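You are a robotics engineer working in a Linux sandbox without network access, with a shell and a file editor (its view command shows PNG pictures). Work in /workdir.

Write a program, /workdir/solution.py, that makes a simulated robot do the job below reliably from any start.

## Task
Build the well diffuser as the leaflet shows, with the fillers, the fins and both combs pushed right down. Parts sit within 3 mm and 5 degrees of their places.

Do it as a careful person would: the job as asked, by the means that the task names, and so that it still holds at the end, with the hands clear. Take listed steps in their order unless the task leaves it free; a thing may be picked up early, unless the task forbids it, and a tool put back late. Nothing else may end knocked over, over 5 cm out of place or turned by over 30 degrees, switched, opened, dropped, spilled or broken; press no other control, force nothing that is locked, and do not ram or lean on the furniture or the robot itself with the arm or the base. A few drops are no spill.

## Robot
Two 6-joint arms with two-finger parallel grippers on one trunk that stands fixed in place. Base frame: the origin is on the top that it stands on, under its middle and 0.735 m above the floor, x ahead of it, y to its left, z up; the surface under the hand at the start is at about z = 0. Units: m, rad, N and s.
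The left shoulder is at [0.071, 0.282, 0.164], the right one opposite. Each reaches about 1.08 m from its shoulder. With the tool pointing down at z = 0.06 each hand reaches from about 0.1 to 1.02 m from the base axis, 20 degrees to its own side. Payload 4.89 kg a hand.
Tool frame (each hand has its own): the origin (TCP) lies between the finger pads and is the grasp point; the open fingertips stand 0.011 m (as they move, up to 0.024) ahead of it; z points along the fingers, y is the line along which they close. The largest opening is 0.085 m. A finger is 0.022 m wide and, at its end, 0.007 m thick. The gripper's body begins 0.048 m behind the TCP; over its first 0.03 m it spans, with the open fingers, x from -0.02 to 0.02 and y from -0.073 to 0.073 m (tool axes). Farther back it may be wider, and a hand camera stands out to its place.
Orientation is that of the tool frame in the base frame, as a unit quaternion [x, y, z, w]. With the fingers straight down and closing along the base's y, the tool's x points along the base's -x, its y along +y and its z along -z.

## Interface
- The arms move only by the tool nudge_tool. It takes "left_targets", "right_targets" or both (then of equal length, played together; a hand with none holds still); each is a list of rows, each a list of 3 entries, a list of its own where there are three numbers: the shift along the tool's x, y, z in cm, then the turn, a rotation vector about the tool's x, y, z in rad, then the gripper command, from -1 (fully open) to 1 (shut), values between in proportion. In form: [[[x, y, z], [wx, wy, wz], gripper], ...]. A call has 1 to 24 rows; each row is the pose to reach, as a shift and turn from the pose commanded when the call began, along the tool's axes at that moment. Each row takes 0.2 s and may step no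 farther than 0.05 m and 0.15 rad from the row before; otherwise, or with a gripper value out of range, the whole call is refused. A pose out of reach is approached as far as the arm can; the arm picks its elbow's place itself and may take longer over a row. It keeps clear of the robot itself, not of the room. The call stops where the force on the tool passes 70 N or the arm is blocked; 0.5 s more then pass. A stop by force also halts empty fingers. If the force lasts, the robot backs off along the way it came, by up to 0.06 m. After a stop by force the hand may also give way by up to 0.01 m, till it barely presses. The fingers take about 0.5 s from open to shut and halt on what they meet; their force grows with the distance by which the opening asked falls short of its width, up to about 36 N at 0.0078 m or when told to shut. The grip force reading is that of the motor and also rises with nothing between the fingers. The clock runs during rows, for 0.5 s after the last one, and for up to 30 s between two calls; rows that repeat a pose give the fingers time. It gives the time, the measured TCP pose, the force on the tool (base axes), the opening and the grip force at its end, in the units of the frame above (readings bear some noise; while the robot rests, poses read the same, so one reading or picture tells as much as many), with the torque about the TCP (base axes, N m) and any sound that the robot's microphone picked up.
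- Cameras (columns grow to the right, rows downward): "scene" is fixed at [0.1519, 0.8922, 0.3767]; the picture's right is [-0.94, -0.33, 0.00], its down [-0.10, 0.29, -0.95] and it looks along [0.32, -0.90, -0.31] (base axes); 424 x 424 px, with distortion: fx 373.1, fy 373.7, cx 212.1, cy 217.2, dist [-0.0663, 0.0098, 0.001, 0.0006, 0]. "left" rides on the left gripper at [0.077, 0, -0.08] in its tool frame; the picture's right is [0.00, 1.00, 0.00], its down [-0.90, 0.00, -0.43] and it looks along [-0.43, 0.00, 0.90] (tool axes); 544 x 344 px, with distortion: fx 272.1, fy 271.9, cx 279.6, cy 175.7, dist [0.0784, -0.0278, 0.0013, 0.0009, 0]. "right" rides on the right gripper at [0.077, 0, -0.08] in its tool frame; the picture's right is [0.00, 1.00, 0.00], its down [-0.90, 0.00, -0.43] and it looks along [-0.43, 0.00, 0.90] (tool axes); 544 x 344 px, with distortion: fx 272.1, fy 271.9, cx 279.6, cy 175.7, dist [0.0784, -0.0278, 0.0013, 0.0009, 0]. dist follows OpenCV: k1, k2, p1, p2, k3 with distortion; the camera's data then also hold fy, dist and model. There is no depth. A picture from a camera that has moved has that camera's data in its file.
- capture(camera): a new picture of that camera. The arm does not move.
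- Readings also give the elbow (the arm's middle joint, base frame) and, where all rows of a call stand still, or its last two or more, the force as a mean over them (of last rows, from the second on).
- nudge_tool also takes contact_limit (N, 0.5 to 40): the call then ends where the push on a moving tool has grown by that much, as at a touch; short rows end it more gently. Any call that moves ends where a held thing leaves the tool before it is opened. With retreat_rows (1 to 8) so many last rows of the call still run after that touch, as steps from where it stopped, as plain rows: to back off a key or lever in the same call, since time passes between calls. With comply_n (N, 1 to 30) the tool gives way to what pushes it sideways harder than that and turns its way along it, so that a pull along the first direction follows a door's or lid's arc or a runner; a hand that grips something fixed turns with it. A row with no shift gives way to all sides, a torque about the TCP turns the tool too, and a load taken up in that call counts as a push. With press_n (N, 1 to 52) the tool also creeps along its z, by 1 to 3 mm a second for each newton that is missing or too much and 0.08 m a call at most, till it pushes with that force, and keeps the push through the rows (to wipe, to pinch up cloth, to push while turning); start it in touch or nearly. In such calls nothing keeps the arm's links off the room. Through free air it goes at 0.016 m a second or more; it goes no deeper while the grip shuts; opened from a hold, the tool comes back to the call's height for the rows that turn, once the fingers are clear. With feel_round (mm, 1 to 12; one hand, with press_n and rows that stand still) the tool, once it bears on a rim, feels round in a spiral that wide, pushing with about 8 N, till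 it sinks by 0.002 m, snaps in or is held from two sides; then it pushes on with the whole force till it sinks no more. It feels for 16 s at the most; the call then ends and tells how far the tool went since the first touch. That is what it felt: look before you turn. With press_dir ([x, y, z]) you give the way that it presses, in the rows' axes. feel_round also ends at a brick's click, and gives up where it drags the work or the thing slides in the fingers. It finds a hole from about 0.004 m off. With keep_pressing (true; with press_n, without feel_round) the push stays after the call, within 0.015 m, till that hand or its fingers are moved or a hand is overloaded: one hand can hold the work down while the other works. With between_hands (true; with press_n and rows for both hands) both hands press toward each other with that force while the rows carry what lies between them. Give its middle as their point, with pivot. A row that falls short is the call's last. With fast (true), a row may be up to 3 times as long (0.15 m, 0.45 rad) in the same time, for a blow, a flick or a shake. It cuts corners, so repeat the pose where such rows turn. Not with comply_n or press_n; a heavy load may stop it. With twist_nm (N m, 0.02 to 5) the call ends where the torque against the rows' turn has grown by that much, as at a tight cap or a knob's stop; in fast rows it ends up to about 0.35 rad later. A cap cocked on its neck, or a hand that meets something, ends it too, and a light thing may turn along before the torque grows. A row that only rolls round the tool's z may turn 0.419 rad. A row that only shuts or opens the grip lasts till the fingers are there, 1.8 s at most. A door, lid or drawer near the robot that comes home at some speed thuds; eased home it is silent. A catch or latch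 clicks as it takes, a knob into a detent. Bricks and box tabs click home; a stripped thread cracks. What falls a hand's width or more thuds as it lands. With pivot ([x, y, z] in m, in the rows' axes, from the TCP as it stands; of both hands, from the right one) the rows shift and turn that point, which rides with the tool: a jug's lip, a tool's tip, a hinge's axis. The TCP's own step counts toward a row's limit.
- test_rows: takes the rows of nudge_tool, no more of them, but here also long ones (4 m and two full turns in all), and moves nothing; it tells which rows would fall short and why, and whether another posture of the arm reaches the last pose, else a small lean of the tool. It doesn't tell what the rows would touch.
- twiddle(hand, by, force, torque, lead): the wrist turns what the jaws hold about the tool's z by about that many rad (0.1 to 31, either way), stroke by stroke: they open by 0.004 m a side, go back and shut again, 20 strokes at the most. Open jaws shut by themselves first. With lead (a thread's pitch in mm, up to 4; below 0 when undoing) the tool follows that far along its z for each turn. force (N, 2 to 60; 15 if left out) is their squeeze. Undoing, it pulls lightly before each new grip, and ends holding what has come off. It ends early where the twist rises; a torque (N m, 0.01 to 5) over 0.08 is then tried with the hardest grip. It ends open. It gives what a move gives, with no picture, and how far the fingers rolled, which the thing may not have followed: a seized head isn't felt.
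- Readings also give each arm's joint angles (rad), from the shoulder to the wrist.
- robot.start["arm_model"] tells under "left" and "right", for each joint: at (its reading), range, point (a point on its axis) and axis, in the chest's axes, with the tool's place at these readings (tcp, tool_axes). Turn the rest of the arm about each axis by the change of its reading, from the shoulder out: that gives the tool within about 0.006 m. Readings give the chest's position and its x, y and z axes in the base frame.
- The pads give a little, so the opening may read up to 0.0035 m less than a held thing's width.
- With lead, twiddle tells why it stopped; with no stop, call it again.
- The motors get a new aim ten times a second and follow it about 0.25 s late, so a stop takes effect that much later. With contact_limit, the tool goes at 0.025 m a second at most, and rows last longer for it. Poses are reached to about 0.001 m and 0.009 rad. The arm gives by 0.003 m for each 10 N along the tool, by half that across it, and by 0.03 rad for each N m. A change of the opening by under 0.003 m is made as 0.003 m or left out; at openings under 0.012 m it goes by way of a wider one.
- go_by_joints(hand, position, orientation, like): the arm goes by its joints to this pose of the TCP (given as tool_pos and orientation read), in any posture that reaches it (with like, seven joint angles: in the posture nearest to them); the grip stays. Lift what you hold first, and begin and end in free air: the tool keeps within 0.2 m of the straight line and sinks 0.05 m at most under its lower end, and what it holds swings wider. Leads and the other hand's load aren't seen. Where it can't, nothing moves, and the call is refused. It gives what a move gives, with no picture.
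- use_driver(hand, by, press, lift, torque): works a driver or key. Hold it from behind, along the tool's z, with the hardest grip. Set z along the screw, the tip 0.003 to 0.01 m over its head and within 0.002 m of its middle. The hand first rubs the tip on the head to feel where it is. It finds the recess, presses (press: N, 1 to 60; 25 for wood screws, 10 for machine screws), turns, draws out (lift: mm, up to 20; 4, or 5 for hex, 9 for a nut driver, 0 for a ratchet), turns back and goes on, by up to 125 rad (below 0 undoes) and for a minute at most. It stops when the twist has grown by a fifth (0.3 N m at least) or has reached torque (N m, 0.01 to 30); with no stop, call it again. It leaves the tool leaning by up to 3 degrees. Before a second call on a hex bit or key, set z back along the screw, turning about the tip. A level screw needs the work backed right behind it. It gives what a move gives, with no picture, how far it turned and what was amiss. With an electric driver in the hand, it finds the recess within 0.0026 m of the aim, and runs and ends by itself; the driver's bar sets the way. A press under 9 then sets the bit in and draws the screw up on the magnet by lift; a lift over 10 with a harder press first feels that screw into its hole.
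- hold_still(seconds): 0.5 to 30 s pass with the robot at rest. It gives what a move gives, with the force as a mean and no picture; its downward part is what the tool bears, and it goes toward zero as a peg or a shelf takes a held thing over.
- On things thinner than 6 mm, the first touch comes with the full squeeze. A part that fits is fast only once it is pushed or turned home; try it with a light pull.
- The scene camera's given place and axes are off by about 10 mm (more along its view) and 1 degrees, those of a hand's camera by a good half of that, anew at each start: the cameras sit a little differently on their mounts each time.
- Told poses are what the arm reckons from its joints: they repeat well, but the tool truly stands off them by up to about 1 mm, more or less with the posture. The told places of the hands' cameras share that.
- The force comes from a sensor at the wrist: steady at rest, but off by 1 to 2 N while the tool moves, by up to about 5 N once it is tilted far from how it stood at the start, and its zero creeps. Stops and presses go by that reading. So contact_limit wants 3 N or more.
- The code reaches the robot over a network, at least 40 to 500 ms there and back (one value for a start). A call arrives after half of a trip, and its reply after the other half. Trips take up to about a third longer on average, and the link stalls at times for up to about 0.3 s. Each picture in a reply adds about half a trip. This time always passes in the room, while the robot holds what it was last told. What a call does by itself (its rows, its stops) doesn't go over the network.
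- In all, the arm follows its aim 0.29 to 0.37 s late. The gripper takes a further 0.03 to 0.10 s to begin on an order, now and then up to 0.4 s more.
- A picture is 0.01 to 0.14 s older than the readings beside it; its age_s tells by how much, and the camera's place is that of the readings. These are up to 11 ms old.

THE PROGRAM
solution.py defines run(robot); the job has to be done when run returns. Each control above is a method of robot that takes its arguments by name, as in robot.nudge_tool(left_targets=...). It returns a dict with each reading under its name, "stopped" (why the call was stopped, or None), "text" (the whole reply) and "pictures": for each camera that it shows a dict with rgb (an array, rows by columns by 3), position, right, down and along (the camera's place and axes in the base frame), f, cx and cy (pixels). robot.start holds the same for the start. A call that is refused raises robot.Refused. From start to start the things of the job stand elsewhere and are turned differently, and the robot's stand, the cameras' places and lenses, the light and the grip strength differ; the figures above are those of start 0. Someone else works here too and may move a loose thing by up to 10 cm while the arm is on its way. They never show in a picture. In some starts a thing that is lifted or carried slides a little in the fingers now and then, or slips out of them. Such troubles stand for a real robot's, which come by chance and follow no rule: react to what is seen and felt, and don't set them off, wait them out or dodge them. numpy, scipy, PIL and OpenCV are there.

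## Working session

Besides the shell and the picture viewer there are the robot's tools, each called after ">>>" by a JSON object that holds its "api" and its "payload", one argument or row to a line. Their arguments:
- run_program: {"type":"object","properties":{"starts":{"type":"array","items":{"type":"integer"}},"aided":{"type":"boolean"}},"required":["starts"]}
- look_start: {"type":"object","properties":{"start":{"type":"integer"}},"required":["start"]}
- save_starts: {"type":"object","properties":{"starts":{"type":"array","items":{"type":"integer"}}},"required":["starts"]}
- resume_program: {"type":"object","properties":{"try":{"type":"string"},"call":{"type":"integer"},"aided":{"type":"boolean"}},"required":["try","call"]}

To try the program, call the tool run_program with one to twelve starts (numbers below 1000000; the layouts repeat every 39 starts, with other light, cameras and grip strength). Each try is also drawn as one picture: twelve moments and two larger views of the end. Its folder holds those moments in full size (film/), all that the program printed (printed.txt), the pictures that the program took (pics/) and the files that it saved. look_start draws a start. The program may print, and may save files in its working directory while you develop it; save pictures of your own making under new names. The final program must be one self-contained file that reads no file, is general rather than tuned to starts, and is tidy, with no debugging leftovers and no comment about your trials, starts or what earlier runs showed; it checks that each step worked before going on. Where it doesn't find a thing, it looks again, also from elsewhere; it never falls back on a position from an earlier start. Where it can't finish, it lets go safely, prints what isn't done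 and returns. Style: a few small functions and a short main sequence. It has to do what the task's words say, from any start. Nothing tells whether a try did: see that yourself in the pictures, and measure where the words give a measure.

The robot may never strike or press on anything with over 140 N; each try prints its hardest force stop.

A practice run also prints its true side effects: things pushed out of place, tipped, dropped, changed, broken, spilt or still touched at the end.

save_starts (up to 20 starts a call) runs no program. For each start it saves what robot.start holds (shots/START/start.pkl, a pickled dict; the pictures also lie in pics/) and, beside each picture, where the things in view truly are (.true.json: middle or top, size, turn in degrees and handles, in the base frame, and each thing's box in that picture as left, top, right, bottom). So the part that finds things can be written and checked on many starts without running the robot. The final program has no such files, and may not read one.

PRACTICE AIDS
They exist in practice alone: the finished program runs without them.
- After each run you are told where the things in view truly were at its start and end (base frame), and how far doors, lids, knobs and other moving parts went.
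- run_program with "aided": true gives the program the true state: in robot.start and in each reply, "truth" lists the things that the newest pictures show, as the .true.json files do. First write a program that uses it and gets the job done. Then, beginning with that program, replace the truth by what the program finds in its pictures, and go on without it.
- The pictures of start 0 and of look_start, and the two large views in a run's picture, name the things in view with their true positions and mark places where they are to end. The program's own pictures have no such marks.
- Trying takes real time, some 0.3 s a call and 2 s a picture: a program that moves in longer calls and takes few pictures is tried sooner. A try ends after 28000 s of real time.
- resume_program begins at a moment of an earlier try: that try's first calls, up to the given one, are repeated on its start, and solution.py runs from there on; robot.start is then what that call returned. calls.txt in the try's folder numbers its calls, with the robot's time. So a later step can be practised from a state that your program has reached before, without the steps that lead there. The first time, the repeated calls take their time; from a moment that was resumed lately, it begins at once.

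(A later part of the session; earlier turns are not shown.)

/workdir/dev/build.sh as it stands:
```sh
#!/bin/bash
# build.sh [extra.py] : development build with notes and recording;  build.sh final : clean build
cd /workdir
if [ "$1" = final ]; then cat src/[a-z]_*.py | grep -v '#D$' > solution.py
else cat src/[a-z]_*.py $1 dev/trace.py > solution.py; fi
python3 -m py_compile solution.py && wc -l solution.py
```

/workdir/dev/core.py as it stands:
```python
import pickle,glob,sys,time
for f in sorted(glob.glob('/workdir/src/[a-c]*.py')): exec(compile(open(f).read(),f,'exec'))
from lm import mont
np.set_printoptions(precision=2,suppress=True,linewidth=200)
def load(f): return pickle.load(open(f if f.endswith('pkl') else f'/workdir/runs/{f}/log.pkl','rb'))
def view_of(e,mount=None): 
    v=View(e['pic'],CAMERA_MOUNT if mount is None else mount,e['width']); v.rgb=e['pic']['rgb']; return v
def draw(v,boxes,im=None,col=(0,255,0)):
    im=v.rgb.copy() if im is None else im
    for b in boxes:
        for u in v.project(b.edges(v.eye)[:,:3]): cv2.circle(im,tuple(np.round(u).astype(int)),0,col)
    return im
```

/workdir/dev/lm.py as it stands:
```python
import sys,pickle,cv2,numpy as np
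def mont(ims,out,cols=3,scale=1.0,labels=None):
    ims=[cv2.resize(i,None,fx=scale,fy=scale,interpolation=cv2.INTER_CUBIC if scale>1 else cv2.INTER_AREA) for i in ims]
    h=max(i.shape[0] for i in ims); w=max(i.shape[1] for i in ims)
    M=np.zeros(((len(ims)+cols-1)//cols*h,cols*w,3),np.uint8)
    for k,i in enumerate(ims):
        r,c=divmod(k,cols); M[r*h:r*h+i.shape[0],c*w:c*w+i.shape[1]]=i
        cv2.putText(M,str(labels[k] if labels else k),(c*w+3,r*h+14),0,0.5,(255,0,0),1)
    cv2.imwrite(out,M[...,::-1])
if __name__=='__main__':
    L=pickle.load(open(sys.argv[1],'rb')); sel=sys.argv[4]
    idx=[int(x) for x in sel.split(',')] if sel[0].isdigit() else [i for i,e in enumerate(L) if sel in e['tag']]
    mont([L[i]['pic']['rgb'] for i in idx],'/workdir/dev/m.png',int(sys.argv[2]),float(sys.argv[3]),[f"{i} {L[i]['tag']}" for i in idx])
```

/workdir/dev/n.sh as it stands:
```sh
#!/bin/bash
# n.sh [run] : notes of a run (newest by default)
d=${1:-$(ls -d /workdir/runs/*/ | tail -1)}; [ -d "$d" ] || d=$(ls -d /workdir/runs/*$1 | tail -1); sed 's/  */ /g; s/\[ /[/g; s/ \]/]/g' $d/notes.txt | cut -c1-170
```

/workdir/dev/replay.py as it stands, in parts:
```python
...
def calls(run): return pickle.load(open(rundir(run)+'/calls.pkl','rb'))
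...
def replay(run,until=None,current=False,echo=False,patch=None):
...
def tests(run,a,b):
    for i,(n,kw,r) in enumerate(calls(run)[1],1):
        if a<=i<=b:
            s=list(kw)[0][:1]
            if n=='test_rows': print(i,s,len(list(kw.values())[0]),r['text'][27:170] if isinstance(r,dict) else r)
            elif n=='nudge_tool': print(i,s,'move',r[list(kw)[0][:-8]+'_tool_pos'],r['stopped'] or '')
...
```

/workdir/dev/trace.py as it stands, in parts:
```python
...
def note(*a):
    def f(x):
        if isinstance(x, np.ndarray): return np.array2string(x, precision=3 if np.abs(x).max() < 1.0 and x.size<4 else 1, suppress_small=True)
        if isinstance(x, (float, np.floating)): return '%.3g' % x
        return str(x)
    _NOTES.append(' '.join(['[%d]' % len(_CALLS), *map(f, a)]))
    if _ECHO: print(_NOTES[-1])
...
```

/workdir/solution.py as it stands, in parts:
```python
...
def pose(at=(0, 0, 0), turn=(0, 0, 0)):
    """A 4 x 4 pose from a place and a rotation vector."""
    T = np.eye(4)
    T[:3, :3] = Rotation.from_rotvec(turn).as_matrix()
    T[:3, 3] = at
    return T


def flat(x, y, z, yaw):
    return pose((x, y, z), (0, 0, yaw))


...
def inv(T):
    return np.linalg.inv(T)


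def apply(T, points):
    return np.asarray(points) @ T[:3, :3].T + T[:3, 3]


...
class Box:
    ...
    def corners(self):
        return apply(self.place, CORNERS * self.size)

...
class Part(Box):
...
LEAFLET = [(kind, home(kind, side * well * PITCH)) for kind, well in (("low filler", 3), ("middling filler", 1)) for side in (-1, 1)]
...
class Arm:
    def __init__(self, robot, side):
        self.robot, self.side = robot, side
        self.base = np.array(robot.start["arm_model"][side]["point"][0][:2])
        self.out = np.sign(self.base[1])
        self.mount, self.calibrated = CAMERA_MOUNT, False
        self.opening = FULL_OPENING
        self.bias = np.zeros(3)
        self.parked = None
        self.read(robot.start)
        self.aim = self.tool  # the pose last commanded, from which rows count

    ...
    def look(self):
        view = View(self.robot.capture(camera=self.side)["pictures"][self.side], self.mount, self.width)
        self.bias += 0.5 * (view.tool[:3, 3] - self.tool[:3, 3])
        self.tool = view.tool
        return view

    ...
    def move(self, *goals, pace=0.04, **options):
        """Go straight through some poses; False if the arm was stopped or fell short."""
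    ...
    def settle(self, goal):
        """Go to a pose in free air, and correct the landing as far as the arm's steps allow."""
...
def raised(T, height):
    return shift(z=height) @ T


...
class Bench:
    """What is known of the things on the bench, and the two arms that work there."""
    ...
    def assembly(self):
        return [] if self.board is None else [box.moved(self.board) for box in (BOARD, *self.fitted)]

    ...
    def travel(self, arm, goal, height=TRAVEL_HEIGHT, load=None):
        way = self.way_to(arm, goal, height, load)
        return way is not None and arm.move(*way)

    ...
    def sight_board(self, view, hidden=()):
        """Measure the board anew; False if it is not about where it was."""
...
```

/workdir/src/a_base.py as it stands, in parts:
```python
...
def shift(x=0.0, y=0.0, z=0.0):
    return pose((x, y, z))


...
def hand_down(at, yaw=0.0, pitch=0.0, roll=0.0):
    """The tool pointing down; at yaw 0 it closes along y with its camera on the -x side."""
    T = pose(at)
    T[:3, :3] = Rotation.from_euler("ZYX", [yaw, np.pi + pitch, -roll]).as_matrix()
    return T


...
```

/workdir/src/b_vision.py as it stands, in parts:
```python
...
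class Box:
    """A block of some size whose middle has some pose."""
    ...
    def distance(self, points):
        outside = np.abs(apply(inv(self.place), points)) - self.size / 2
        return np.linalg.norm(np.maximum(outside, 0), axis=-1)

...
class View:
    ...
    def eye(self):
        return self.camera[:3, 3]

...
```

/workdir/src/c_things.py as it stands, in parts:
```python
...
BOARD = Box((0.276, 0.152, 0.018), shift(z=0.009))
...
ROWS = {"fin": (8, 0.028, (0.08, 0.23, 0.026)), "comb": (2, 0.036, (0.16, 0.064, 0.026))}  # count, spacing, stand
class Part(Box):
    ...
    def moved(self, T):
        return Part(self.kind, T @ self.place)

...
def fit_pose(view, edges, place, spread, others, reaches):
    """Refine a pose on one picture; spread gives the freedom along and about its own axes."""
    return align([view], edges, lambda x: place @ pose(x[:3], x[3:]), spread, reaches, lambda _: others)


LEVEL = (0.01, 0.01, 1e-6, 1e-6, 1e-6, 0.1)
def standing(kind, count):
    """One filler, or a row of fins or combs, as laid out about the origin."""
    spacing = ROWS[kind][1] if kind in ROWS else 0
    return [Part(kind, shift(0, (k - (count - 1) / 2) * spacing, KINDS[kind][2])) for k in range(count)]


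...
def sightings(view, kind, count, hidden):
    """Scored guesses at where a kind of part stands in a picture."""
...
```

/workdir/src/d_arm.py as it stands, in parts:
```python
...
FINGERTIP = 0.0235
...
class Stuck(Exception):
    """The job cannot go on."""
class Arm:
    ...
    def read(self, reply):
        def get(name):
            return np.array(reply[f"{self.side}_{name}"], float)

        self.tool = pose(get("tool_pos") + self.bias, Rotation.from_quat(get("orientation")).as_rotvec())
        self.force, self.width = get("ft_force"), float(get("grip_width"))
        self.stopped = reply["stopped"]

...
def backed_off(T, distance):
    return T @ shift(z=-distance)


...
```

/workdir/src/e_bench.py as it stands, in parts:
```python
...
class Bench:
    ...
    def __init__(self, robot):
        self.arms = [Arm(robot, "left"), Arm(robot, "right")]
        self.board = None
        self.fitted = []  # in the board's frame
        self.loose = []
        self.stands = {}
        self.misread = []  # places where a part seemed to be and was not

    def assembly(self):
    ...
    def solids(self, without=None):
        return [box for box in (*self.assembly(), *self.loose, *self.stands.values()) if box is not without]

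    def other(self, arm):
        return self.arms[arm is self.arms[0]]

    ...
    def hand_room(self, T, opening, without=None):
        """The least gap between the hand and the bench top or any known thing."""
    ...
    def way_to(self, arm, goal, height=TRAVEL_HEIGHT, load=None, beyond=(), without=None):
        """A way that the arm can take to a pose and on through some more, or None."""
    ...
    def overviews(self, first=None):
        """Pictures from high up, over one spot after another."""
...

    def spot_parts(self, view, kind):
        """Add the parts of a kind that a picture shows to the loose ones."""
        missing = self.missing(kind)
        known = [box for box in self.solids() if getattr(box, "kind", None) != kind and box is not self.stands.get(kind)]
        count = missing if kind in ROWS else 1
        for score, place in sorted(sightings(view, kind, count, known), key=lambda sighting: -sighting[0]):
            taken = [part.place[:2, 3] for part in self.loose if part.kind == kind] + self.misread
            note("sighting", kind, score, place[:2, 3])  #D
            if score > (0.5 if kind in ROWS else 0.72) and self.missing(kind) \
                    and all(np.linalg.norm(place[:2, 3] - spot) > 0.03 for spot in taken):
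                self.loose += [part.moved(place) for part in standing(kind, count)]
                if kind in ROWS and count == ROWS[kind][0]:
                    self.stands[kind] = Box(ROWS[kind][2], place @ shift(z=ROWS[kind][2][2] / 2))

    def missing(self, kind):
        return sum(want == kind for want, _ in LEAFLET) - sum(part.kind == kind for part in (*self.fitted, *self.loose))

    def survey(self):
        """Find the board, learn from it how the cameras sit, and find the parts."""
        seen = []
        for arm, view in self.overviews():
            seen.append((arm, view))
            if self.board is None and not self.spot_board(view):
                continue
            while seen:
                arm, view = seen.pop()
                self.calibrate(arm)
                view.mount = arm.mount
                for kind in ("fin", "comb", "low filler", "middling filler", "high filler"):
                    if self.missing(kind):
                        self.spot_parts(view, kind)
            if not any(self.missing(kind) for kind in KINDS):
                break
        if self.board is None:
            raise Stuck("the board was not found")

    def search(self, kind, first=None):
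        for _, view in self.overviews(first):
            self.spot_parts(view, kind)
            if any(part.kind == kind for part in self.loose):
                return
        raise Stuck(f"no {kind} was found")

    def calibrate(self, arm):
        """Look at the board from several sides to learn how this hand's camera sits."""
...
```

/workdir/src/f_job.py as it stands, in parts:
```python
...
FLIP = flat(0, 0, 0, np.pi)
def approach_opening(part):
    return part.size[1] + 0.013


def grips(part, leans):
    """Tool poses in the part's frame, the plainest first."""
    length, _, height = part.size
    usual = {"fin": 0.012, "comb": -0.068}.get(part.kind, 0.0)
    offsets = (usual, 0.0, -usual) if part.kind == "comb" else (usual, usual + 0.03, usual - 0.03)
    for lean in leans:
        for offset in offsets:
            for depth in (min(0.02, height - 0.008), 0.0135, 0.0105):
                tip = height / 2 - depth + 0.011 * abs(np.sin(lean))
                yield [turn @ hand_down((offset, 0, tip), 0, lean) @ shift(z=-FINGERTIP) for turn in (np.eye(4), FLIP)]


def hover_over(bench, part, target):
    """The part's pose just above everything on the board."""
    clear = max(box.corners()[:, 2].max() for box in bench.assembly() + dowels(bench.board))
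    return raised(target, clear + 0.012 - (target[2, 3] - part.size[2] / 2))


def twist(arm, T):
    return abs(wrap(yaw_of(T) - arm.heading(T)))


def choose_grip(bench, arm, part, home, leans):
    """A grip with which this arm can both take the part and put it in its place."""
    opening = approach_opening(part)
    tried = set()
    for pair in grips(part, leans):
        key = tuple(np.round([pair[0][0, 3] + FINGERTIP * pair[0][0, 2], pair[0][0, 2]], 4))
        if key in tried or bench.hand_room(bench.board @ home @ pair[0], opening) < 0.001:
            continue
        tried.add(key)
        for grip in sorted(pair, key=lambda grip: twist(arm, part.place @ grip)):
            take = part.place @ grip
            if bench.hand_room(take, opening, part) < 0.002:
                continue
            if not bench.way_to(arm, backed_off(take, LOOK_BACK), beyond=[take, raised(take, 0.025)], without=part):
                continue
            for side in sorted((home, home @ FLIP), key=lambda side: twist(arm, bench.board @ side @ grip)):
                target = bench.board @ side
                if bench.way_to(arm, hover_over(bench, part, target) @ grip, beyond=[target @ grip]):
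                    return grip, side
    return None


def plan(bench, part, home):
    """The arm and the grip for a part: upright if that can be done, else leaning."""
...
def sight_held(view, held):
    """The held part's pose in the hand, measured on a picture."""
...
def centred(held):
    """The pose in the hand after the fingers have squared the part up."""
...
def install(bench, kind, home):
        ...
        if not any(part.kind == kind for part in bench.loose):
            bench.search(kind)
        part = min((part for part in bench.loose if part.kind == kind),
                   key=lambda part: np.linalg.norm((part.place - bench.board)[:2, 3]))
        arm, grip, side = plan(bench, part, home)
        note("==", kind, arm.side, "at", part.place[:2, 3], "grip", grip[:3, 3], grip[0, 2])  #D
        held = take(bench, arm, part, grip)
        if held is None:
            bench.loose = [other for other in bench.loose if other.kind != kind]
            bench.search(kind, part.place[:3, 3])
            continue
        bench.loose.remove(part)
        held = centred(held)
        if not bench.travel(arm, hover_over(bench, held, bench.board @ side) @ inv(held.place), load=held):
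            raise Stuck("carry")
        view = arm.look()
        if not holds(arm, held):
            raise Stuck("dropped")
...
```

```bash
cd /workdir/dev; nproc; cat > t9.py <<'E'
from core import *
M=pickle.load(open('mounts.pkl','rb')); print(list(M.items())[0][0], type(list(M.items())[0][1]))
L=load('011_start6'); print([(e['tag'],e.get('side')) for e in L]); print(L[0].keys())
E
python3 t9.py; sed -n 1,30p t5.py
```

```text
2
('010_start10', 'left') <class 'tuple'>
[('survey', 'left'), ('survey', 'right'), ('survey', 'right'), ('survey', 'right'), ('board', 'left'), ('board', 'left'), ('board', 'left'), ('board', 'left'), ('fin', 'left'), ('fin', 'left'), ('board', 'right'), ('board', 'right'), ('board', 'right'), ('board', 'right'), ('comb', 'right'), ('comb', 'right'), ('low', 'right'), ('high', 'right')]
dict_keys(['tag', 'side', 'pic', 'width', 'tool', 'truth', 'all'])
from core import *
M=pickle.load(open('mounts.pkl','rb'))
NAME={'low filler':'low','middling filler':'midd','high filler':'high','fin':'fin','comb':'comb'}
for name in sorted(set(k[0] for k in M)):
    L=load(name); A=L[0].get('all') or [t for e in L for t in e['truth']]
    V=[view_of(e,M[name,e['side']][0] if (name,e['side']) in M else None) for e in L if e['tag']=='survey']
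    hidden=[BOARD.moved([v for k,v in M.items() if k[0]==name][0][1])]
    t0=time.time(); print(name)
    for kind in ['fin','comb','low filler','middling filler','high filler']:
        S=sorted([(s,T,i) for i,v in enumerate(V) for s,T in sightings(v,kind,hidden)],key=lambda x:-x[0])
        T=[t for t in A if NAME[kind] in t['name']]; C=np.unique(np.array([t['centre'][:2] for t in T]),axis=0)
        if kind in ROWS: C=C.mean(0)[None]
        o=''
        for s,P,i in S:
            if s<0.4: break
            d=np.linalg.norm(C-P[:2,3],axis=1); o+=f' {s:.2f}/v{i}:'+(f'#{d.argmin()} {d.min()*1e3:.0f}mm' if d.min()<0.04 else f'FALSE{P[:2,3]}')
        print('  ',kind[:4],len(C),o)
        if kind in ROWS and S: hidden+=[p.moved(S[0][1]) for p in standing(kind)]+[Box(ROWS[kind][2],S[0][1]@shift(z=0.013))]
    print('   %.1fs'%(time.time()-t0))
```

```bash
cd /workdir/dev; cat > t9.py <<'E'
from core import *
M=pickle.load(open('mounts.pkl','rb'))
NAME={'low filler':'low','middling filler':'midd','high filler':'high','fin':'fin','comb':'comb'}
R=[]
for name in sorted(set(k[0] for k in M)):
    L=load(name); A=L[0].get('all') or [t for e in L for t in e['truth']]
    V=[view_of(e,M[name,e['side']][0]) for e in L if e['tag']=='survey' and (name,e['side']) in M]
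    hidden=[BOARD.moved([v for k,v in M.items() if k[0]==name][0][1])]
    for kind in ['fin','comb','low filler','middling filler','high filler']:
        cnt=ROWS[kind][0] if kind in ROWS else 1
        S=sorted([(s,T,i) for i,v in enumerate(V) for s,T in sightings(v,kind,cnt,hidden)],key=lambda x:-x[0])
        T=[t for t in A if NAME[kind] in t['name']]; C=np.unique(np.array([t['centre'][:2] for t in T]),axis=0)
        if kind in ROWS: C=C.mean(0)[None]
        for s,P,i in S:
            if s<0.45: break
            d=np.linalg.norm(C-P[:2,3],axis=1); share=-1; d2=0
            if kind not in ROWS:
                p=standing(kind,1)[0].moved(P)
                Q,share,_=fit_pose(V[i],p.own_edges,p.place,LEVEL,hidden,(3,2,2)); d2=np.linalg.norm(C-Q[:2,3],axis=1).min()
            R.append((name,kind,s,share,d.min(),d2,d.argmin(),P[:2,3]))
        if kind in ROWS and S: hidden+=[p.moved(S[0][1]) for p in standing(kind,cnt)]+[Box(ROWS[kind][2],S[0][1]@shift(z=0.013))]
for kind in NAME:
    print(kind)
    print('  true ',' '.join(f'{r[2]:.2f}/{r[3]:.2f}/{r[5]*1e3:.0f}' for r in sorted([r for r in R if r[1]==kind and r[4]<0.015],key=lambda r:r[2])))
    print('  false',' '.join(f'{r[2]:.2f}/{r[3]:.2f}/{r[4]*1e3:.0f}' for r in sorted([r for r in R if r[1]==kind and r[4]>=0.015],key=lambda r:r[2])))
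E
python3 t9.py
```

```text
low filler
  true  0.45/0.76/1 0.48/1.00/3 0.50/0.57/6 0.53/0.63/10 0.53/0.90/2 0.54/0.75/4 0.57/0.94/1 0.58/1.00/1 0.58/0.96/1 0.60/0.75/1 0.61/0.96/2 0.61/0.91/2 0.64/1.00/1 0.67/0.91/1 0.68/0.89/1 0.68/0.99/2 0.68/0.89/2 0.69/0.91/1 0.69/0.99/1 0.70/0.92/1 0.70/0.88/0 0.70/0.84/1 0.70/0.93/3 0.70/0.92/3 0.71/1.00/2 0.71/0.82/3 0.71/0.92/2 0.72/1.00/1 0.72/0.99/2 0.72/0.90/3 0.73/0.93/2 0.73/1.00/1 0.73/0.95/3 0.73/0.93/3 0.74/0.88/3 0.74/1.00/3 0.74/0.95/2 0.74/0.92/2 0.74/0.93/0 0.75/0.87/4 0.75/0.99/4 0.76/1.00/2 0.76/0.77/1 0.76/0.94/4 0.76/0.99/2 0.77/1.00/4 0.78/0.93/2
  false 0.48/0.39/950 0.49/0.31/876 0.64/0.31/821 0.64/0.31/856 0.65/0.41/859 0.67/0.32/863 0.67/0.27/902 0.70/0.43/834 0.71/0.39/843 0.71/0.24/713 0.72/0.30/798 0.73/0.38/832
middling filler
  true  0.48/1.00/2 0.52/0.70/2 0.52/0.89/3 0.52/0.89/4 0.53/0.92/1 0.60/0.90/1 0.62/0.95/3 0.62/0.76/1 0.63/0.66/1 0.68/0.91/2 0.68/0.89/3 0.69/1.00/1 0.70/0.97/1 0.71/0.80/2 0.71/0.86/1 0.71/0.99/3 0.72/0.99/1 0.73/0.96/3 0.73/0.77/3 0.73/0.68/1 0.74/0.99/1 0.74/0.97/1 0.74/1.00/1 0.75/0.92/1 0.75/0.99/1 0.75/0.97/1 0.75/1.00/2 0.76/0.99/3 0.76/0.94/3 0.76/0.90/4 0.77/0.92/2 0.77/0.95/4 0.78/1.00/4 0.78/0.91/3 0.78/0.90/4 0.78/0.93/1 0.78/1.00/2 0.79/0.89/4 0.79/0.99/1 0.80/0.94/1 0.80/0.99/2 0.80/0.92/1 0.81/0.92/6 0.81/0.92/4 0.82/0.94/5 0.83/0.94/2
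  false 
high filler
  true  0.48/0.65/12 0.49/0.93/1 0.51/0.85/2 0.53/0.93/1 0.62/0.86/1 0.62/0.94/4 0.69/1.00/5 0.71/0.63/13 0.74/0.96/1 0.75/0.99/2 0.76/0.84/3 0.76/0.90/1 0.76/0.89/3 0.76/0.96/3 0.77/0.89/2 0.78/0.92/5 0.78/0.87/1 0.78/0.93/3 0.79/0.99/1 0.79/0.92/2 0.80/0.99/3 0.81/0.95/1 0.82/0.95/1 0.85/0.98/5
  false 
fin
  true  0.59/-1.00/0 0.61/-1.00/0 0.63/-1.00/0 0.64/-1.00/0 0.65/-1.00/0 0.66/-1.00/0 0.67/-1.00/0 0.67/-1.00/0 0.67/-1.00/0 0.67/-1.00/0 0.67/-1.00/0 0.68/-1.00/0 0.69/-1.00/0 0.70/-1.00/0 0.70/-1.00/0 0.75/-1.00/0 0.76/-1.00/0
  false 0.47/-1.00/31 0.51/-1.00/29 0.51/-1.00/30 0.53/-1.00/30 0.56/-1.00/30 0.59/-1.00/28 0.62/-1.00/29
comb
  true  0.46/-1.00/0 0.48/-1.00/0 0.51/-1.00/0 0.52/-1.00/0 0.54/-1.00/0 0.54/-1.00/0 0.55/-1.00/0 0.55/-1.00/0 0.56/-1.00/0 0.56/-1.00/0 0.56/-1.00/0 0.56/-1.00/0 0.58/-1.00/0 0.59/-1.00/0 0.59/-1.00/0 0.61/-1.00/0 0.61/-1.00/0 0.61/-1.00/0 0.62/-1.00/0 0.63/-1.00/0 0.63/-1.00/0 0.63/-1.00/0 0.63/-1.00/0 0.64/-1.00/0 0.65/-1.00/0 0.66/-1.00/0 0.66/-1.00/0 0.66/-1.00/0 0.66/-1.00/0 0.67/-1.00/0 0.70/-1.00/0
  false 
```

```bash
cd /workdir; cat > dev/sub.py <<'E'
def sub(f,a,b):
    f='/workdir/src/'+f if '/' not in f else f
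    s=open(f).read(); assert s.count(a)==1,(f,a,s.count(a)); open(f,'w').write(s.replace(a,b))
def swap(f,start,end,b):
    """replace from the line that starts with start up to (not including) end"""
    f='/workdir/src/'+f
    s=open(f).read(); assert s.count(start)==1,(start,s.count(start)); i=s.index(start); j=s.index(end,i+len(start)) if end else len(s)
    open(f,'w').write(s[:i]+b+s[j:])
E
cd dev; python3 - <<'E'
from sub import *
swap('e_bench.py','    def spot_parts','    def missing','''    def spot_parts(self, view, kind):
        """Add the parts of a kind that a picture shows to the loose ones."""
        known = [box for box in self.solids() if getattr(box, "kind", None) != kind and box is not self.stands.get(kind)]
        count = self.missing(kind) if kind in ROWS else 1
        for score, place in sorted(sightings(view, kind, count, known), key=lambda sighting: -sighting[0]):
            parts = [part.moved(place) for part in standing(kind, count)]
            if score < 0.5 or not self.missing(kind) or any(box.distance(parts[0].place[:3, 3]) < 0.01 for box in self.loose):
                continue
            share = 1
            if kind not in ROWS:
                parts[0].place, share, _ = fit_pose(view, parts[0].own_edges, parts[0].place, LEVEL, known, (3, 2, 2))
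            note("sighting", kind, score, share, place[:2, 3])  #D
            if share > 0.65:
                self.loose += parts
                if kind in ROWS and count == ROWS[kind][0]:
                    self.stands[kind] = Box(ROWS[kind][2], place @ shift(z=ROWS[kind][2][2] / 2))

''')
sub('e_bench.py','''        self.misread = []  # places where a part seemed to be and was not
''','')
sub('e_bench.py','''            raise Stuck("the board was not found")

    def search(self, kind, first=None):
        for _, view in self.overviews(first):
            self.spot_parts(view, kind)
''','''            raise Stuck("the board was not found")
        if "fin" in self.stands:
            self.search("fin", self.stands["fin"].place[:3, 3])

    def search(self, kind, first=None):
        """Forget where the parts of a kind were and look until at least one is found."""
        for _, view in self.overviews(first):
            self.loose = [part for part in self.loose if part.kind != kind]
            self.spot_parts(view, kind)
''')
sub('f_job.py','''            bench.loose = [other for other in bench.loose if other.kind != kind]
''','')
E
./build.sh
```

```text
1070 solution.py
```

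>>> {"api": "run_program", "payload": {
  "starts": [7]
}}

```text
start 7: the program ran to its end; ended at 291 s after 200 calls; force stops 0; side effects: none; picture: runs/016_start7/film.png
truly, at the start (base frame, m): grooved backboard middle [0.291, -0.005, 0.016], turned 94.0 degrees; low well filler middle [0.134, -0.13, 0.012], turned -73.0 degrees; low well filler middle [0.226, -0.256, 0.012], turned -105.0 degrees; middling well filler middle [0.257, -0.333, 0.018], turned 91.0 degrees; middling well filler middle [0.475, -0.303, 0.018], turned 176.0 degrees; high well filler middle [0.365, -0.231, 0.024], turned -82.0 degrees; plywood fin middle [0.3, 0.429, 0.045], turned -6.0 degrees; plywood fin middle [0.297, 0.401, 0.045], turned -6.0 degrees; plywood fin middle [0.295, 0.374, 0.045], turned -6.0 degrees; plywood fin middle [0.292, 0.346, 0.045], turned -6.0 degrees; plywood fin middle [0.289, 0.318, 0.045], turned -6.0 degrees; plywood fin middle [0.287, 0.29, 0.045], turned -6.0 degrees; plywood fin middle [0.284, 0.262, 0.045], turned -6.0 degrees; plywood fin middle [0.281, 0.234, 0.045], turned -6.0 degrees; walnut comb middle [0.368, -0.425, 0.04], turned -21.0 degrees; walnut comb middle [0.355, -0.458, 0.04], turned -21.0 degrees
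truly, at the end (base frame, m): grooved backboard middle [0.29, -0.005, 0.016], turned 94.0 degrees; low well filler middle [0.298, -0.107, 0.03], turned -86.0 degrees; low well filler middle [0.283, 0.097, 0.03], turned -86.0 degrees; middling well filler middle [0.293, -0.039, 0.036], turned 94.0 degrees; middling well filler middle [0.287, 0.029, 0.036], turned 94.0 degrees; high well filler middle [0.29, -0.006, 0.042], turned -86.0 degrees; plywood fin middle [0.3, 0.429, 0.045], turned -6.0 degrees; plywood fin middle [0.297, 0.401, 0.045], turned -6.0 degrees; plywood fin middle [0.295, 0.374, 0.045], turned -6.0 degrees; plywood fin middle [0.292, 0.346, 0.045], turned -6.0 degrees; plywood fin middle [0.289, 0.318, 0.045], turned -6.0 degrees; plywood fin middle [0.287, 0.29, 0.045], turned -6.0 degrees; plywood fin middle [0.284, 0.262, 0.045], turned -6.0 degrees; plywood fin middle [0.281, 0.234, 0.045], turned -6.0 degrees; walnut comb middle [0.368, -0.425, 0.04], turned -21.0 degrees; walnut comb middle [0.355, -0.458, 0.04], turned -21.0 degrees
Not finished: the fin is out of reach
```

```bash
cd /workdir; dev/n.sh | tail -n +18 | grep -v "part \|gripped"| head -120
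```

```text
[38] calibrating right 3 0.996 [0.29 -0.006] 1.64 [-2.1 6.2 -1.8]
[41] calibrating right 4 0.987 [0.291 -0.006] 1.64 [-2.8 5.8 -1.8]
[41] sighting comb 0.614 1 [0.361 -0.441]
[41] sighting low filler 0.743 0.886 [0.224 -0.257]
[41] sighting middling filler 0.803 0.984 [0.255 -0.335]
[41] sighting high filler 0.671 0.86 [0.367 -0.232]
[44] sighting middling filler 0.771 0.991 [0.474 -0.305]
[49] sighting fin 0.642 1 [0.291 0.332]
[53] == low filler right at [0.135 -0.129] grip [-0. 0. 0.019] 1.22e-16
[65] held 0.897 [0.3 0.1 0.5 0. 7.2 3.4] change [0.8 0.4 -1.] [0. -10.8 -2.7]
[65] board 0.954 [0.1 0.1 1.3] [0.434 0.056] -0.00755
[68] lower: left -0.1 F [0.2 0.1 -0.5] off [0.118 0.074] [-3.7 -1. -1.8]
[69] press: left -0.9 F [-2.3 -1.3 7.7]
[73] board 0.981 [0.1 0.1 1.1] [-0.257 0.098] 0.248
[73] check 0.904 [0.9 0.5 -5.4] [-0. 0. -1.6]
[79] == low filler right at [0.226 -0.257] grip [-0.03 0. 0.019] -1.22e-16
[91] held 0.92 [0.1 0.1 0.3 0. 8.6 4.] change [0.115 -0.164 -0.703] [-0. 13.5 4.9]
[91] board 0.969 [0.1 0.2 2.1] [0.105 -0.325] -0.665
[93] lower: left -0.1 F [0.2 0.1 1.1] off [0.281 -0.271] [2.6 -2.6 4.1]
[94] press: left -0.4 F [-0.9 -1.4 8.7]
[98] board 0.979 [0.1 0.1 1.3] [-0.164 0.064] 0.269
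[98] check 0.891 [-0.5 -0.3 -4.4] [0. 0. 3.4]
[102] == middling filler right at [0.257 -0.334] grip [0.041 0. 0.024] -0.479
[114] sighting middling filler 0.784 0.976 [0.206 -0.255]
[120] == middling filler right at [0.208 -0.255] grip [0.03 0. 0.021] 1.22e-16
[132] held 0.961 [0.1 0.1 0.3 0. 8.3 4.3] change [0.533 0.557 -0.708] [-0. -17.2 -4.9]
[132] board 0.995 [0.1 0.2 1.3] [0.045 0.126] 0.138
[134] lower: left -0.1 F [0.1 0.5 0.3] off [0.345 0.153] [-1.3 0.7 -2.]
[135] press: left -0.5 F [-2.2 -1.3 10.2]
[139] board 0.983 [0.1 0.1 1.1] [-0.2 0.19] 0.338
[139] check 0.922 [0.3 0.8 3.5] [-0. 0. -2.]
[153] sighting middling filler 0.782 0.967 [0.474 -0.304]
[155] == middling filler right at [0.474 -0.304] grip [-0. 0. 0.021] 1.22e-16
[165] held 0.892 [0.2 0.1 0.3 0. 5. 3.1] change [1.1 0.4 -1.1] [0. -11.1 -0.8]
[165] board 0.979 [0.1 0.1 1.] [0.224 -0.294] -0.0871
[168] lower: left -0.9 F [0.5 0.1 0.3] off [-0.067 -0.398] [2.5 -2.9 -0.2]
[169] press: left -1.7 F [-2.1 -1.2 8.2]
[173] board 0.932 [0.083 0.094 0.973] [0.102 0.838] 2.2
[173] check 0.753 [-1.1 0.9 1.5] [-0. 0. -2.3]
[175] == high filler right at [0.364 -0.232] grip [-0. 0. 0.037] 1.22e-16
[186] held 0.838 [0.2 0.1 0.4 0. 5.8 3.] change [0.8 0.4 -1.2] [0. -6.6 1.1]
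[186] board 0.989 [0.074 0.078 0.836] [-0.283 -0.221] -0.182
[188] lower: left 6.8 F [-0.4 0.4 -0.2] off [0.295 -0.109] [4.5 -4.6 1.7]
[189] wiggle: F [0.1 -0.3 0.5] [0.2 0.4 -0.2]
[190] lower: left 0.1 F [1.1 0.1 0.] off [0. -0.1] [-6.1 3.8 0.]
[191] press: left -1.4 F [-1.6 -1.4 6.]
[195] board 0.944 [0.092 0.096 0.975] [0.137 0.555] 0.119
[195] check 0.853 [0.7 -0.1 -2.5] [0. 0. 4.6]
```

```bash
cd /workdir/dev; cat > t8.py <<'E'
from replay import *
tests('016_start7',196,200)
ns=replay('016_start7',until=199)
b=ns['bench']; g=ns
part=[p for p in b.loose if p.kind=='fin'][0]; print([p.place[:2,3] for p in b.loose if p.kind=='fin'])
home=g['LEAFLET'][5][1]
for pair in list(g['grips'](part,(0,)))[:4]:
    print(pair[0][:3,3]*1e3, round(pair[0][0,2],2), 'home %.1f'%(1e3*b.hand_room(b.board@home@pair[0],0.017)), [round(1e3*b.hand_room(part.place@gr,0.017,part),1) for gr in pair])
E
python3 t8.py | cut -c1-390
```

```text
196 r 10 
197 r move [0.3614, -0.6201, 0.3972] 
198 r move [0.3226, -0.8644, 0.4247] 
199 l 7 
200 l move [-0.2181, 0.8585, 0.42] 
[array([0.3 , 0.43]), array([0.3, 0.4]), array([0.3 , 0.37]), array([0.29, 0.35]), array([0.29, 0.32]), array([0.29, 0.29]), array([0.28, 0.26]), array([0.28, 0.23])]
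[12.   0.  40.5] 0.0 home 20.0 [np.float64(1.5), np.float64(1.5)]
[12.  0. 47.] 0.0 home 26.5 [np.float64(6.7), np.float64(6.7)]
[12.  0. 50.] 0.0 home 29.5 [np.float64(9.5), np.float64(9.5)]
[42.   0.  40.5] 0.0 home 20.0 [np.float64(1.5), np.float64(1.5)]
```

```bash
cd /workdir/dev; python3 - <<'E'
from sub import *
sub('f_job.py','return part.size[1] + 0.013','return part.size[1] + 0.01')
swap('f_job.py','def grips(','def hover_over','''def grips(bench, part, home, leans):
    """Tool poses in the part's frame that leave the hand room at both ends of the carry, the plainest first."""
    height, opening = part.size[2], approach_opening(part)
    usual = {"fin": 0.012, "comb": -0.068}.get(part.kind, 0.0)
    offsets = (usual, 0.0, -usual) if part.kind == "comb" else (usual, usual + 0.03, usual - 0.03)
    for lean in leans:
        for offset in offsets:
            tips = [height / 2 - depth + 0.011 * abs(np.sin(lean)) for depth in (min(0.02, height - 0.008), 0.0135, 0.0105)]
            deep_first = [hand_down((offset, 0, tip), 0, lean) @ shift(z=-FINGERTIP) for tip in tips]
            fitting = [grip for grip in deep_first if bench.hand_room(bench.board @ home @ grip, opening) > 0.001]
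            free = [[turn @ grip for grip in fitting if bench.hand_room(part.place @ turn @ grip, opening, part) > 0.002]
                    for turn in (np.eye(4), FLIP)]
            yield [some[0] for some in free if some]


''')
swap('f_job.py','''    opening = approach_opening(part)
    tried = set()''','''            if not bench.way_to(arm, backed_off(take''','''    for either_way in grips(bench, part, home, leans):
        for grip in sorted(either_way, key=lambda grip: twist(arm, part.place @ grip)):
            take = part.place @ grip
''')
E
./build.sh
```

```text
1065 solution.py
```

>>> {"api": "run_program", "payload": {
  "starts": [7]
}}

```text
start 7: the program ran to its end; ended at 274 s after 186 calls; force stops 0; side effects: none; picture: runs/017_start7/film.png
truly, at the start (base frame, m): grooved backboard middle [0.291, -0.005, 0.016], turned 94.0 degrees; low well filler middle [0.134, -0.13, 0.012], turned -73.0 degrees; low well filler middle [0.226, -0.256, 0.012], turned -105.0 degrees; middling well filler middle [0.257, -0.333, 0.018], turned 91.0 degrees; middling well filler middle [0.475, -0.303, 0.018], turned 176.0 degrees; high well filler middle [0.365, -0.231, 0.024], turned -82.0 degrees; plywood fin middle [0.3, 0.429, 0.045], turned -6.0 degrees; plywood fin middle [0.297, 0.401, 0.045], turned -6.0 degrees; plywood fin middle [0.295, 0.374, 0.045], turned -6.0 degrees; plywood fin middle [0.292, 0.346, 0.045], turned -6.0 degrees; plywood fin middle [0.289, 0.318, 0.045], turned -6.0 degrees; plywood fin middle [0.287, 0.29, 0.045], turned -6.0 degrees; plywood fin middle [0.284, 0.262, 0.045], turned -6.0 degrees; plywood fin middle [0.281, 0.234, 0.045], turned -6.0 degrees; walnut comb middle [0.368,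 -0.425, 0.04], turned -21.0 degrees; walnut comb middle [0.355, -0.458, 0.04], turned -21.0 degrees
truly, at the end (base frame, m): grooved backboard middle [0.29, -0.005, 0.016], turned 94.0 degrees; low well filler middle [0.297, -0.107, 0.03], turned -86.0 degrees; low well filler middle [0.283, 0.097, 0.03], turned -86.0 degrees; middling well filler middle [0.292, -0.039, 0.036], turned 94.0 degrees; middling well filler middle [0.287, 0.029, 0.036], turned 94.0 degrees; high well filler middle [0.29, -0.005, 0.042], turned -86.0 degrees; plywood fin middle [0.3, 0.429, 0.045], turned -6.0 degrees; plywood fin middle [0.297, 0.401, 0.045], turned -6.0 degrees; plywood fin middle [0.295, 0.374, 0.045], turned -6.0 degrees; plywood fin middle [0.292, 0.346, 0.045], turned -6.0 degrees; plywood fin middle [0.289, 0.318, 0.045], turned -6.0 degrees; plywood fin middle [0.287, 0.29, 0.045], turned -6.0 degrees; plywood fin middle [0.284, 0.262, 0.045], turned -6.0 degrees; plywood fin middle [0.3, -0.124, 0.05], turned 4.0 degrees; walnut comb middle [0.368, -0.425, 0.04], turned -21.0 degrees; walnut comb middle [0.355, -0.458, 0.04], turned -21.0 degrees
Not finished: not in
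```

```bash
cd /workdir; dev/n.sh | sed -n '/== fin/,$p' | grep -v "gripped"| head -120
```

```text
[161] == fin left at [0.282 0.234] grip [-0.012 0. 0.04] -1.22e-16
[164] part fin 0.772 0.953 [0.2 0.1 4.8] [0.348 0.744] -7.23
[173] held 0.558 [0.1 0.1 0. 0. 0. 3.8] change [-0.018 -0.035 -0.] [0. 0. 5.3]
[173] board 0.821 [0.1 0.2 2.1] [-0.3 -1.5] -6.06
[175] lower: left 11.7 F [0.4 0.2 0.6] off [-0.018 -0.204] [0.3 -6. 1.1]
[176] wiggle: F [1.2 0.4 0.5] [0. -0.2 0.1]
[177] lower: left 11.4 F [0.9 0.3 0.2] off [-0.1 -0.1] [-0.1 2. 0.]
[178] wiggle: F [-0.3 0.1 0.9] [0.6 0.1 0.1]
[179] lower: left 10.9 F [-0.1 -0.1 0.3] off [0.6 -0.1] [0. 0. -0.]
[180] wiggle: F [0.1 0.7 0.5] [-0.1 -0.3 0.]
[181] lower: left 10.8 F [0.6 -0.2 0.3] off [-0.3 0.] [0. 0. -0.]
[182] wiggle: F [-0.7 0.8 0.8] [-0.1 -0.5 0.1]
[183] lower: left 10.8 F [0.4 0.3 0.6] off [-0.7 -0.3] [2.1 -1.9 0.]
[186] board 0.889 [0.1 0.1 1.3] [-0.131 -0.045] 2.58
[186] check 0.791 [-3.9 0.3 -0.5] [-0. 0. -5.]
```

```bash
cd /workdir/dev; cat > t8.py <<'E'
from replay import *
import cv2
C=calls('017_start7')[1]
ims=[list(C[i-1][2]['pictures'].values())[0]['rgb'] for i in (164,173,186)]
mont([im[:260,130:430] for im in ims],'m.png',3,1.8,[164,173,186])
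for i in (174,175,176,177): print(C[i-1][2]['text'][:700] if i==175 else C[i-1][2]['stopped'])
E
python3 t8.py | cut -c1-390
```

```text
None
time: 251.8
left_tool_pos: [0.311, -0.1236, 0.0959]
left_orientation: [-0.033, 0.999, 0.0, 0.002]
left_ft_force: [-0.1, 0.2, 0.7]
left_torque: [-0.02, -0.07, 0.05]
left_grip_width: 0.004
left_grasp_force: 20.4
left_joint angles: [0.915, 0.384, 0.0, 1.784, 2.168, 1.573, 0.979]
left_elbow: [0.1519, 0.2901, 0.558]
right_tool_pos: [0.3236, -0.8651, 0.4209]
right_orientation: [0.604, 0.797, -0.001, 0.003]
right_ft_force: [-0.7, -0.3, -0.1]
right_torque: [0.05, -0.08, 0.01]
right_grip_width: 0.0387
right_grasp_force: 0.1
right_joint angles: [-1.299, 0.031, 0.0, 1.351, 1.388, 1.569, -0.003]
right_elbow: [0.0701, -0.431, 0.589]
left joints allow a turn about the tool's z of: [4.014, -2.094]
chest po
None
stopped in row 3 (left hand): the force on the tool changed by as much as was asked; the commanded pose now lies on the row's line, as far along as the tool got
```

View /workdir/dev/m.png

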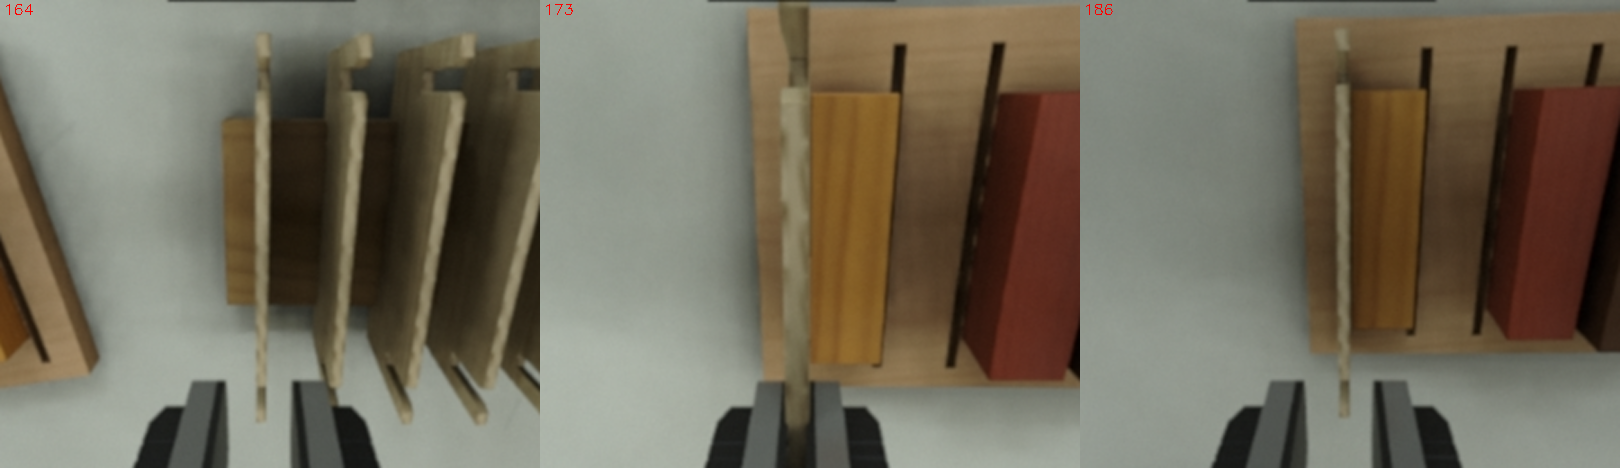

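```bash
cd /workdir/dev; cat > resume.py <<'E'
"""resume.py run call extra.py : build solution.py whose resumed(robot) gives the bench as it was at that call"""
import sys,subprocess
from replay import *
run,call,extra=sys.argv[1],int(sys.argv[2]),sys.argv[3]
ns=replay(run,until=call); b=ns['bench']
def pack(x):
    if isinstance(x,np.ndarray): return f'np.array({x.tolist()})'
    if isinstance(x,ns['Part']): return f'Part({x.kind!r},{pack(x.place)})'
    if isinstance(x,ns['Box']): return f'Box({pack(x.size)},{pack(x.place)})'
    if isinstance(x,(list,tuple)): return '['+','.join(map(pack,x))+']'
    if isinstance(x,dict): return '{'+','.join(f'{k!r}:{pack(v)}' for k,v in x.items())+'}'
    if isinstance(x,np.generic): return repr(x.item())
    return repr(x)
st=calls(run)[0]
src='\n\ndef resumed(robot):\n    start=robot.start; robot.start=dict(start,arm_model=%s)\n    bench=Bench(robot)\n'%pack({s:{'point':[list(st['arm_model'][s]['point'][0])]} for s in ('left','right')})
src+='    bench.__dict__.update(%s)\n'%pack({k:v for k,v in b.__dict__.items() if k!='arms'})
for i,a in enumerate(b.arms): src+='    bench.arms[%d].__dict__.update(%s)\n'%(i,pack({k:v for k,v in a.__dict__.items() if k!='robot'}))
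src+='    return bench\n'
open('/tmp/extra.py','w').write(src+open(extra).read())
subprocess.run(['/workdir/dev/build.sh','/tmp/extra.py'])
E
python3 - <<'E'
from sub import *
sub('f_job.py','{"fin": 0.012,','{"fin": -0.012,')
E
cat > x2.py <<'E'

def feed_fin(bench, arm, held, target):
    def at(along, aside, height, tilt=0.04):
        corner = shift(0.065, 0, -0.037)
        return target @ shift(along, aside, height - 0.008) @ corner @ pose(turn=(0, tilt, 0)) @ inv(held.place @ corner)
    guide = max((box for box in bench.assembly()[1:] if box.distance(target[:3, 3] - (0, 0, 0.015)) < 0.008), key=lambda box: box.size[2])
    top, away = guide.corners()[:, 2].max(), -0.002 * np.sign(apply(inv(target), guide.place[:3, 3])[1])
    arm.settle(at(-0.003, away, top + 0.004))
    free = arm.force
    def log(tag, goal): note(tag, arm.stopped is not None, "off", (inv(target) @ arm.tool @ held.place)[:3, 3] * 1e3 - (inv(target) @ goal @ held.place)[:3, 3] * 1e3, "F", target[:3,:3].T @ (arm.force - free))
    g = at(-0.003, 0, 0.019)
    ok = arm.move(at(-0.003, away, top - 0.009), at(-0.003, 0, top - 0.009), g, pace=0.003, contact_limit=10); log(" down", g)
    sway = [at(-0.003, 0.0012 * (-1) ** k, 0.018 - 0.001 * k) for k in range(4)]
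    g = at(-0.003, 0, 0.015)
    ok = ok and arm.move(*sway, g, pace=0.0009, contact_limit=12); log(" sway", g)
    g = at(0.001, 0, 0.009, 0)
    ok = ok and arm.move(at(0.0015, 0, 0.015), at(0.0015, 0, 0.015, 0), g, pace=0.0012, contact_limit=12); log(" level", g)
    g = at(0, 0, 0.006, 0)
    ok = ok and arm.move(g, pace=0.002); log(" press", g)
    arm.move(raised(arm.aim, 0.002))


def run(robot):
    bench = resumed(robot)
    kind, home = LEAFLET[5]
    part = min((part for part in bench.loose if part.kind == kind), key=lambda part: np.linalg.norm((part.place - bench.board)[:2, 3]))
    arm, grip, side = plan(bench, part, home)
    held = centred(take(bench, arm, part, grip))
    bench.loose.remove(part)
    flip = inv(home) @ side
    for g, err in [(0, (0, 0, 0)), (0, (1.5, 0, 0)), (0, (-1.5, 0, 0)), (0, (0, 1, 0)), (0, (0, -1, 0)), (0, (0, 0, 12)), (3, (0, 0, 0)), (3, (0, 1, 0)), (3, (0, -1, 0)), (3, (0, 0, 12)), (2, (1, 1, -10))]:
        side = LEAFLET[5 + g][1] @ flip
        bench.travel(arm, hover_over(bench, held, bench.board @ side) @ inv(held.place), load=held, height=0.15)
        view = arm.look()
        note("== groove", g, err)
        held = sight_held(view, held)
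        bench.sight_board(view, [held.moved(view.tool)])
        feed_fin(bench, arm, held, bench.board @ side @ flat(err[0] / 1e3, err[1] / 1e3, 0, err[2] / 1e3))
        arm.move(raised(arm.aim, 0.06), pace=0.012)
E
python3 resume.py 017_start7 159 x2.py; sed -n 157,163p ../runs/017_start7/calls.txt | cut -c1-150
```

```text
1113 solution.py
157 219.0 s test_rows
158 224.7 s nudge_tool
159 227.1 s nudge_tool
160 227.5 s test_rows
161 227.7 s test_rows
162 228.0 s test_rows
163 233.4 s nudge_tool
```

>>> {"api": "resume_program", "payload": {
  "try": "017_start7",
  "call": 159
}}

```text
start 7: the program ran to its end; ended at 435 s after 123 calls; force stops 0; side effects: well fin8 is still touched; picture: runs/018_start7/film.png
truly, at the start (base frame, m): grooved backboard middle [0.291, -0.005, 0.016], turned 94.0 degrees; low well filler middle [0.134, -0.13, 0.012], turned -73.0 degrees; low well filler middle [0.226, -0.256, 0.012], turned -105.0 degrees; middling well filler middle [0.257, -0.333, 0.018], turned 91.0 degrees; middling well filler middle [0.475, -0.303, 0.018], turned 176.0 degrees; high well filler middle [0.365, -0.231, 0.024], turned -82.0 degrees; plywood fin middle [0.3, 0.429, 0.045], turned -6.0 degrees; plywood fin middle [0.297, 0.401, 0.045], turned -6.0 degrees; plywood fin middle [0.295, 0.374, 0.045], turned -6.0 degrees; plywood fin middle [0.292, 0.346, 0.045], turned -6.0 degrees; plywood fin middle [0.289, 0.318, 0.045], turned -6.0 degrees; plywood fin middle [0.287, 0.29, 0.045], turned -6.0 degrees; plywood fin middle [0.284, 0.262, 0.045], turned -6.0 degrees; plywood fin middle [0.281, 0.234, 0.045], turned -6.0 degrees; walnut comb middle [0.368, -0.425, 0.04], turned -21.0 degrees; walnut comb middle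 [0.355, -0.458, 0.04], turned -21.0 degrees
truly, at the end (base frame, m): grooved backboard middle [0.289, -0.004, 0.016], turned 94.0 degrees; low well filler middle [0.297, -0.106, 0.03], turned -85.0 degrees; low well filler middle [0.282, 0.098, 0.03], turned -86.0 degrees; middling well filler middle [0.292, -0.038, 0.036], turned 95.0 degrees; middling well filler middle [0.287, 0.03, 0.036], turned 94.0 degrees; high well filler middle [0.289, -0.004, 0.042], turned -85.0 degrees; plywood fin middle [0.3, 0.429, 0.045], turned -6.0 degrees; plywood fin middle [0.297, 0.401, 0.045], turned -6.0 degrees; plywood fin middle [0.295, 0.374, 0.045], turned -6.0 degrees; plywood fin middle [0.292, 0.346, 0.045], turned -6.0 degrees; plywood fin middle [0.289, 0.318, 0.045], turned -6.0 degrees; plywood fin middle [0.287, 0.29, 0.045], turned -6.0 degrees; plywood fin middle [0.284, 0.262, 0.045], turned -6.0 degrees; plywood fin middle [0.299, -0.054, 0.107], turned 5.0 degrees; walnut comb middle [0.368, -0.425, 0.04], turned -21.0 degrees; walnut comb middle [0.355, -0.458, 0.04], turned -21.0 degrees
```

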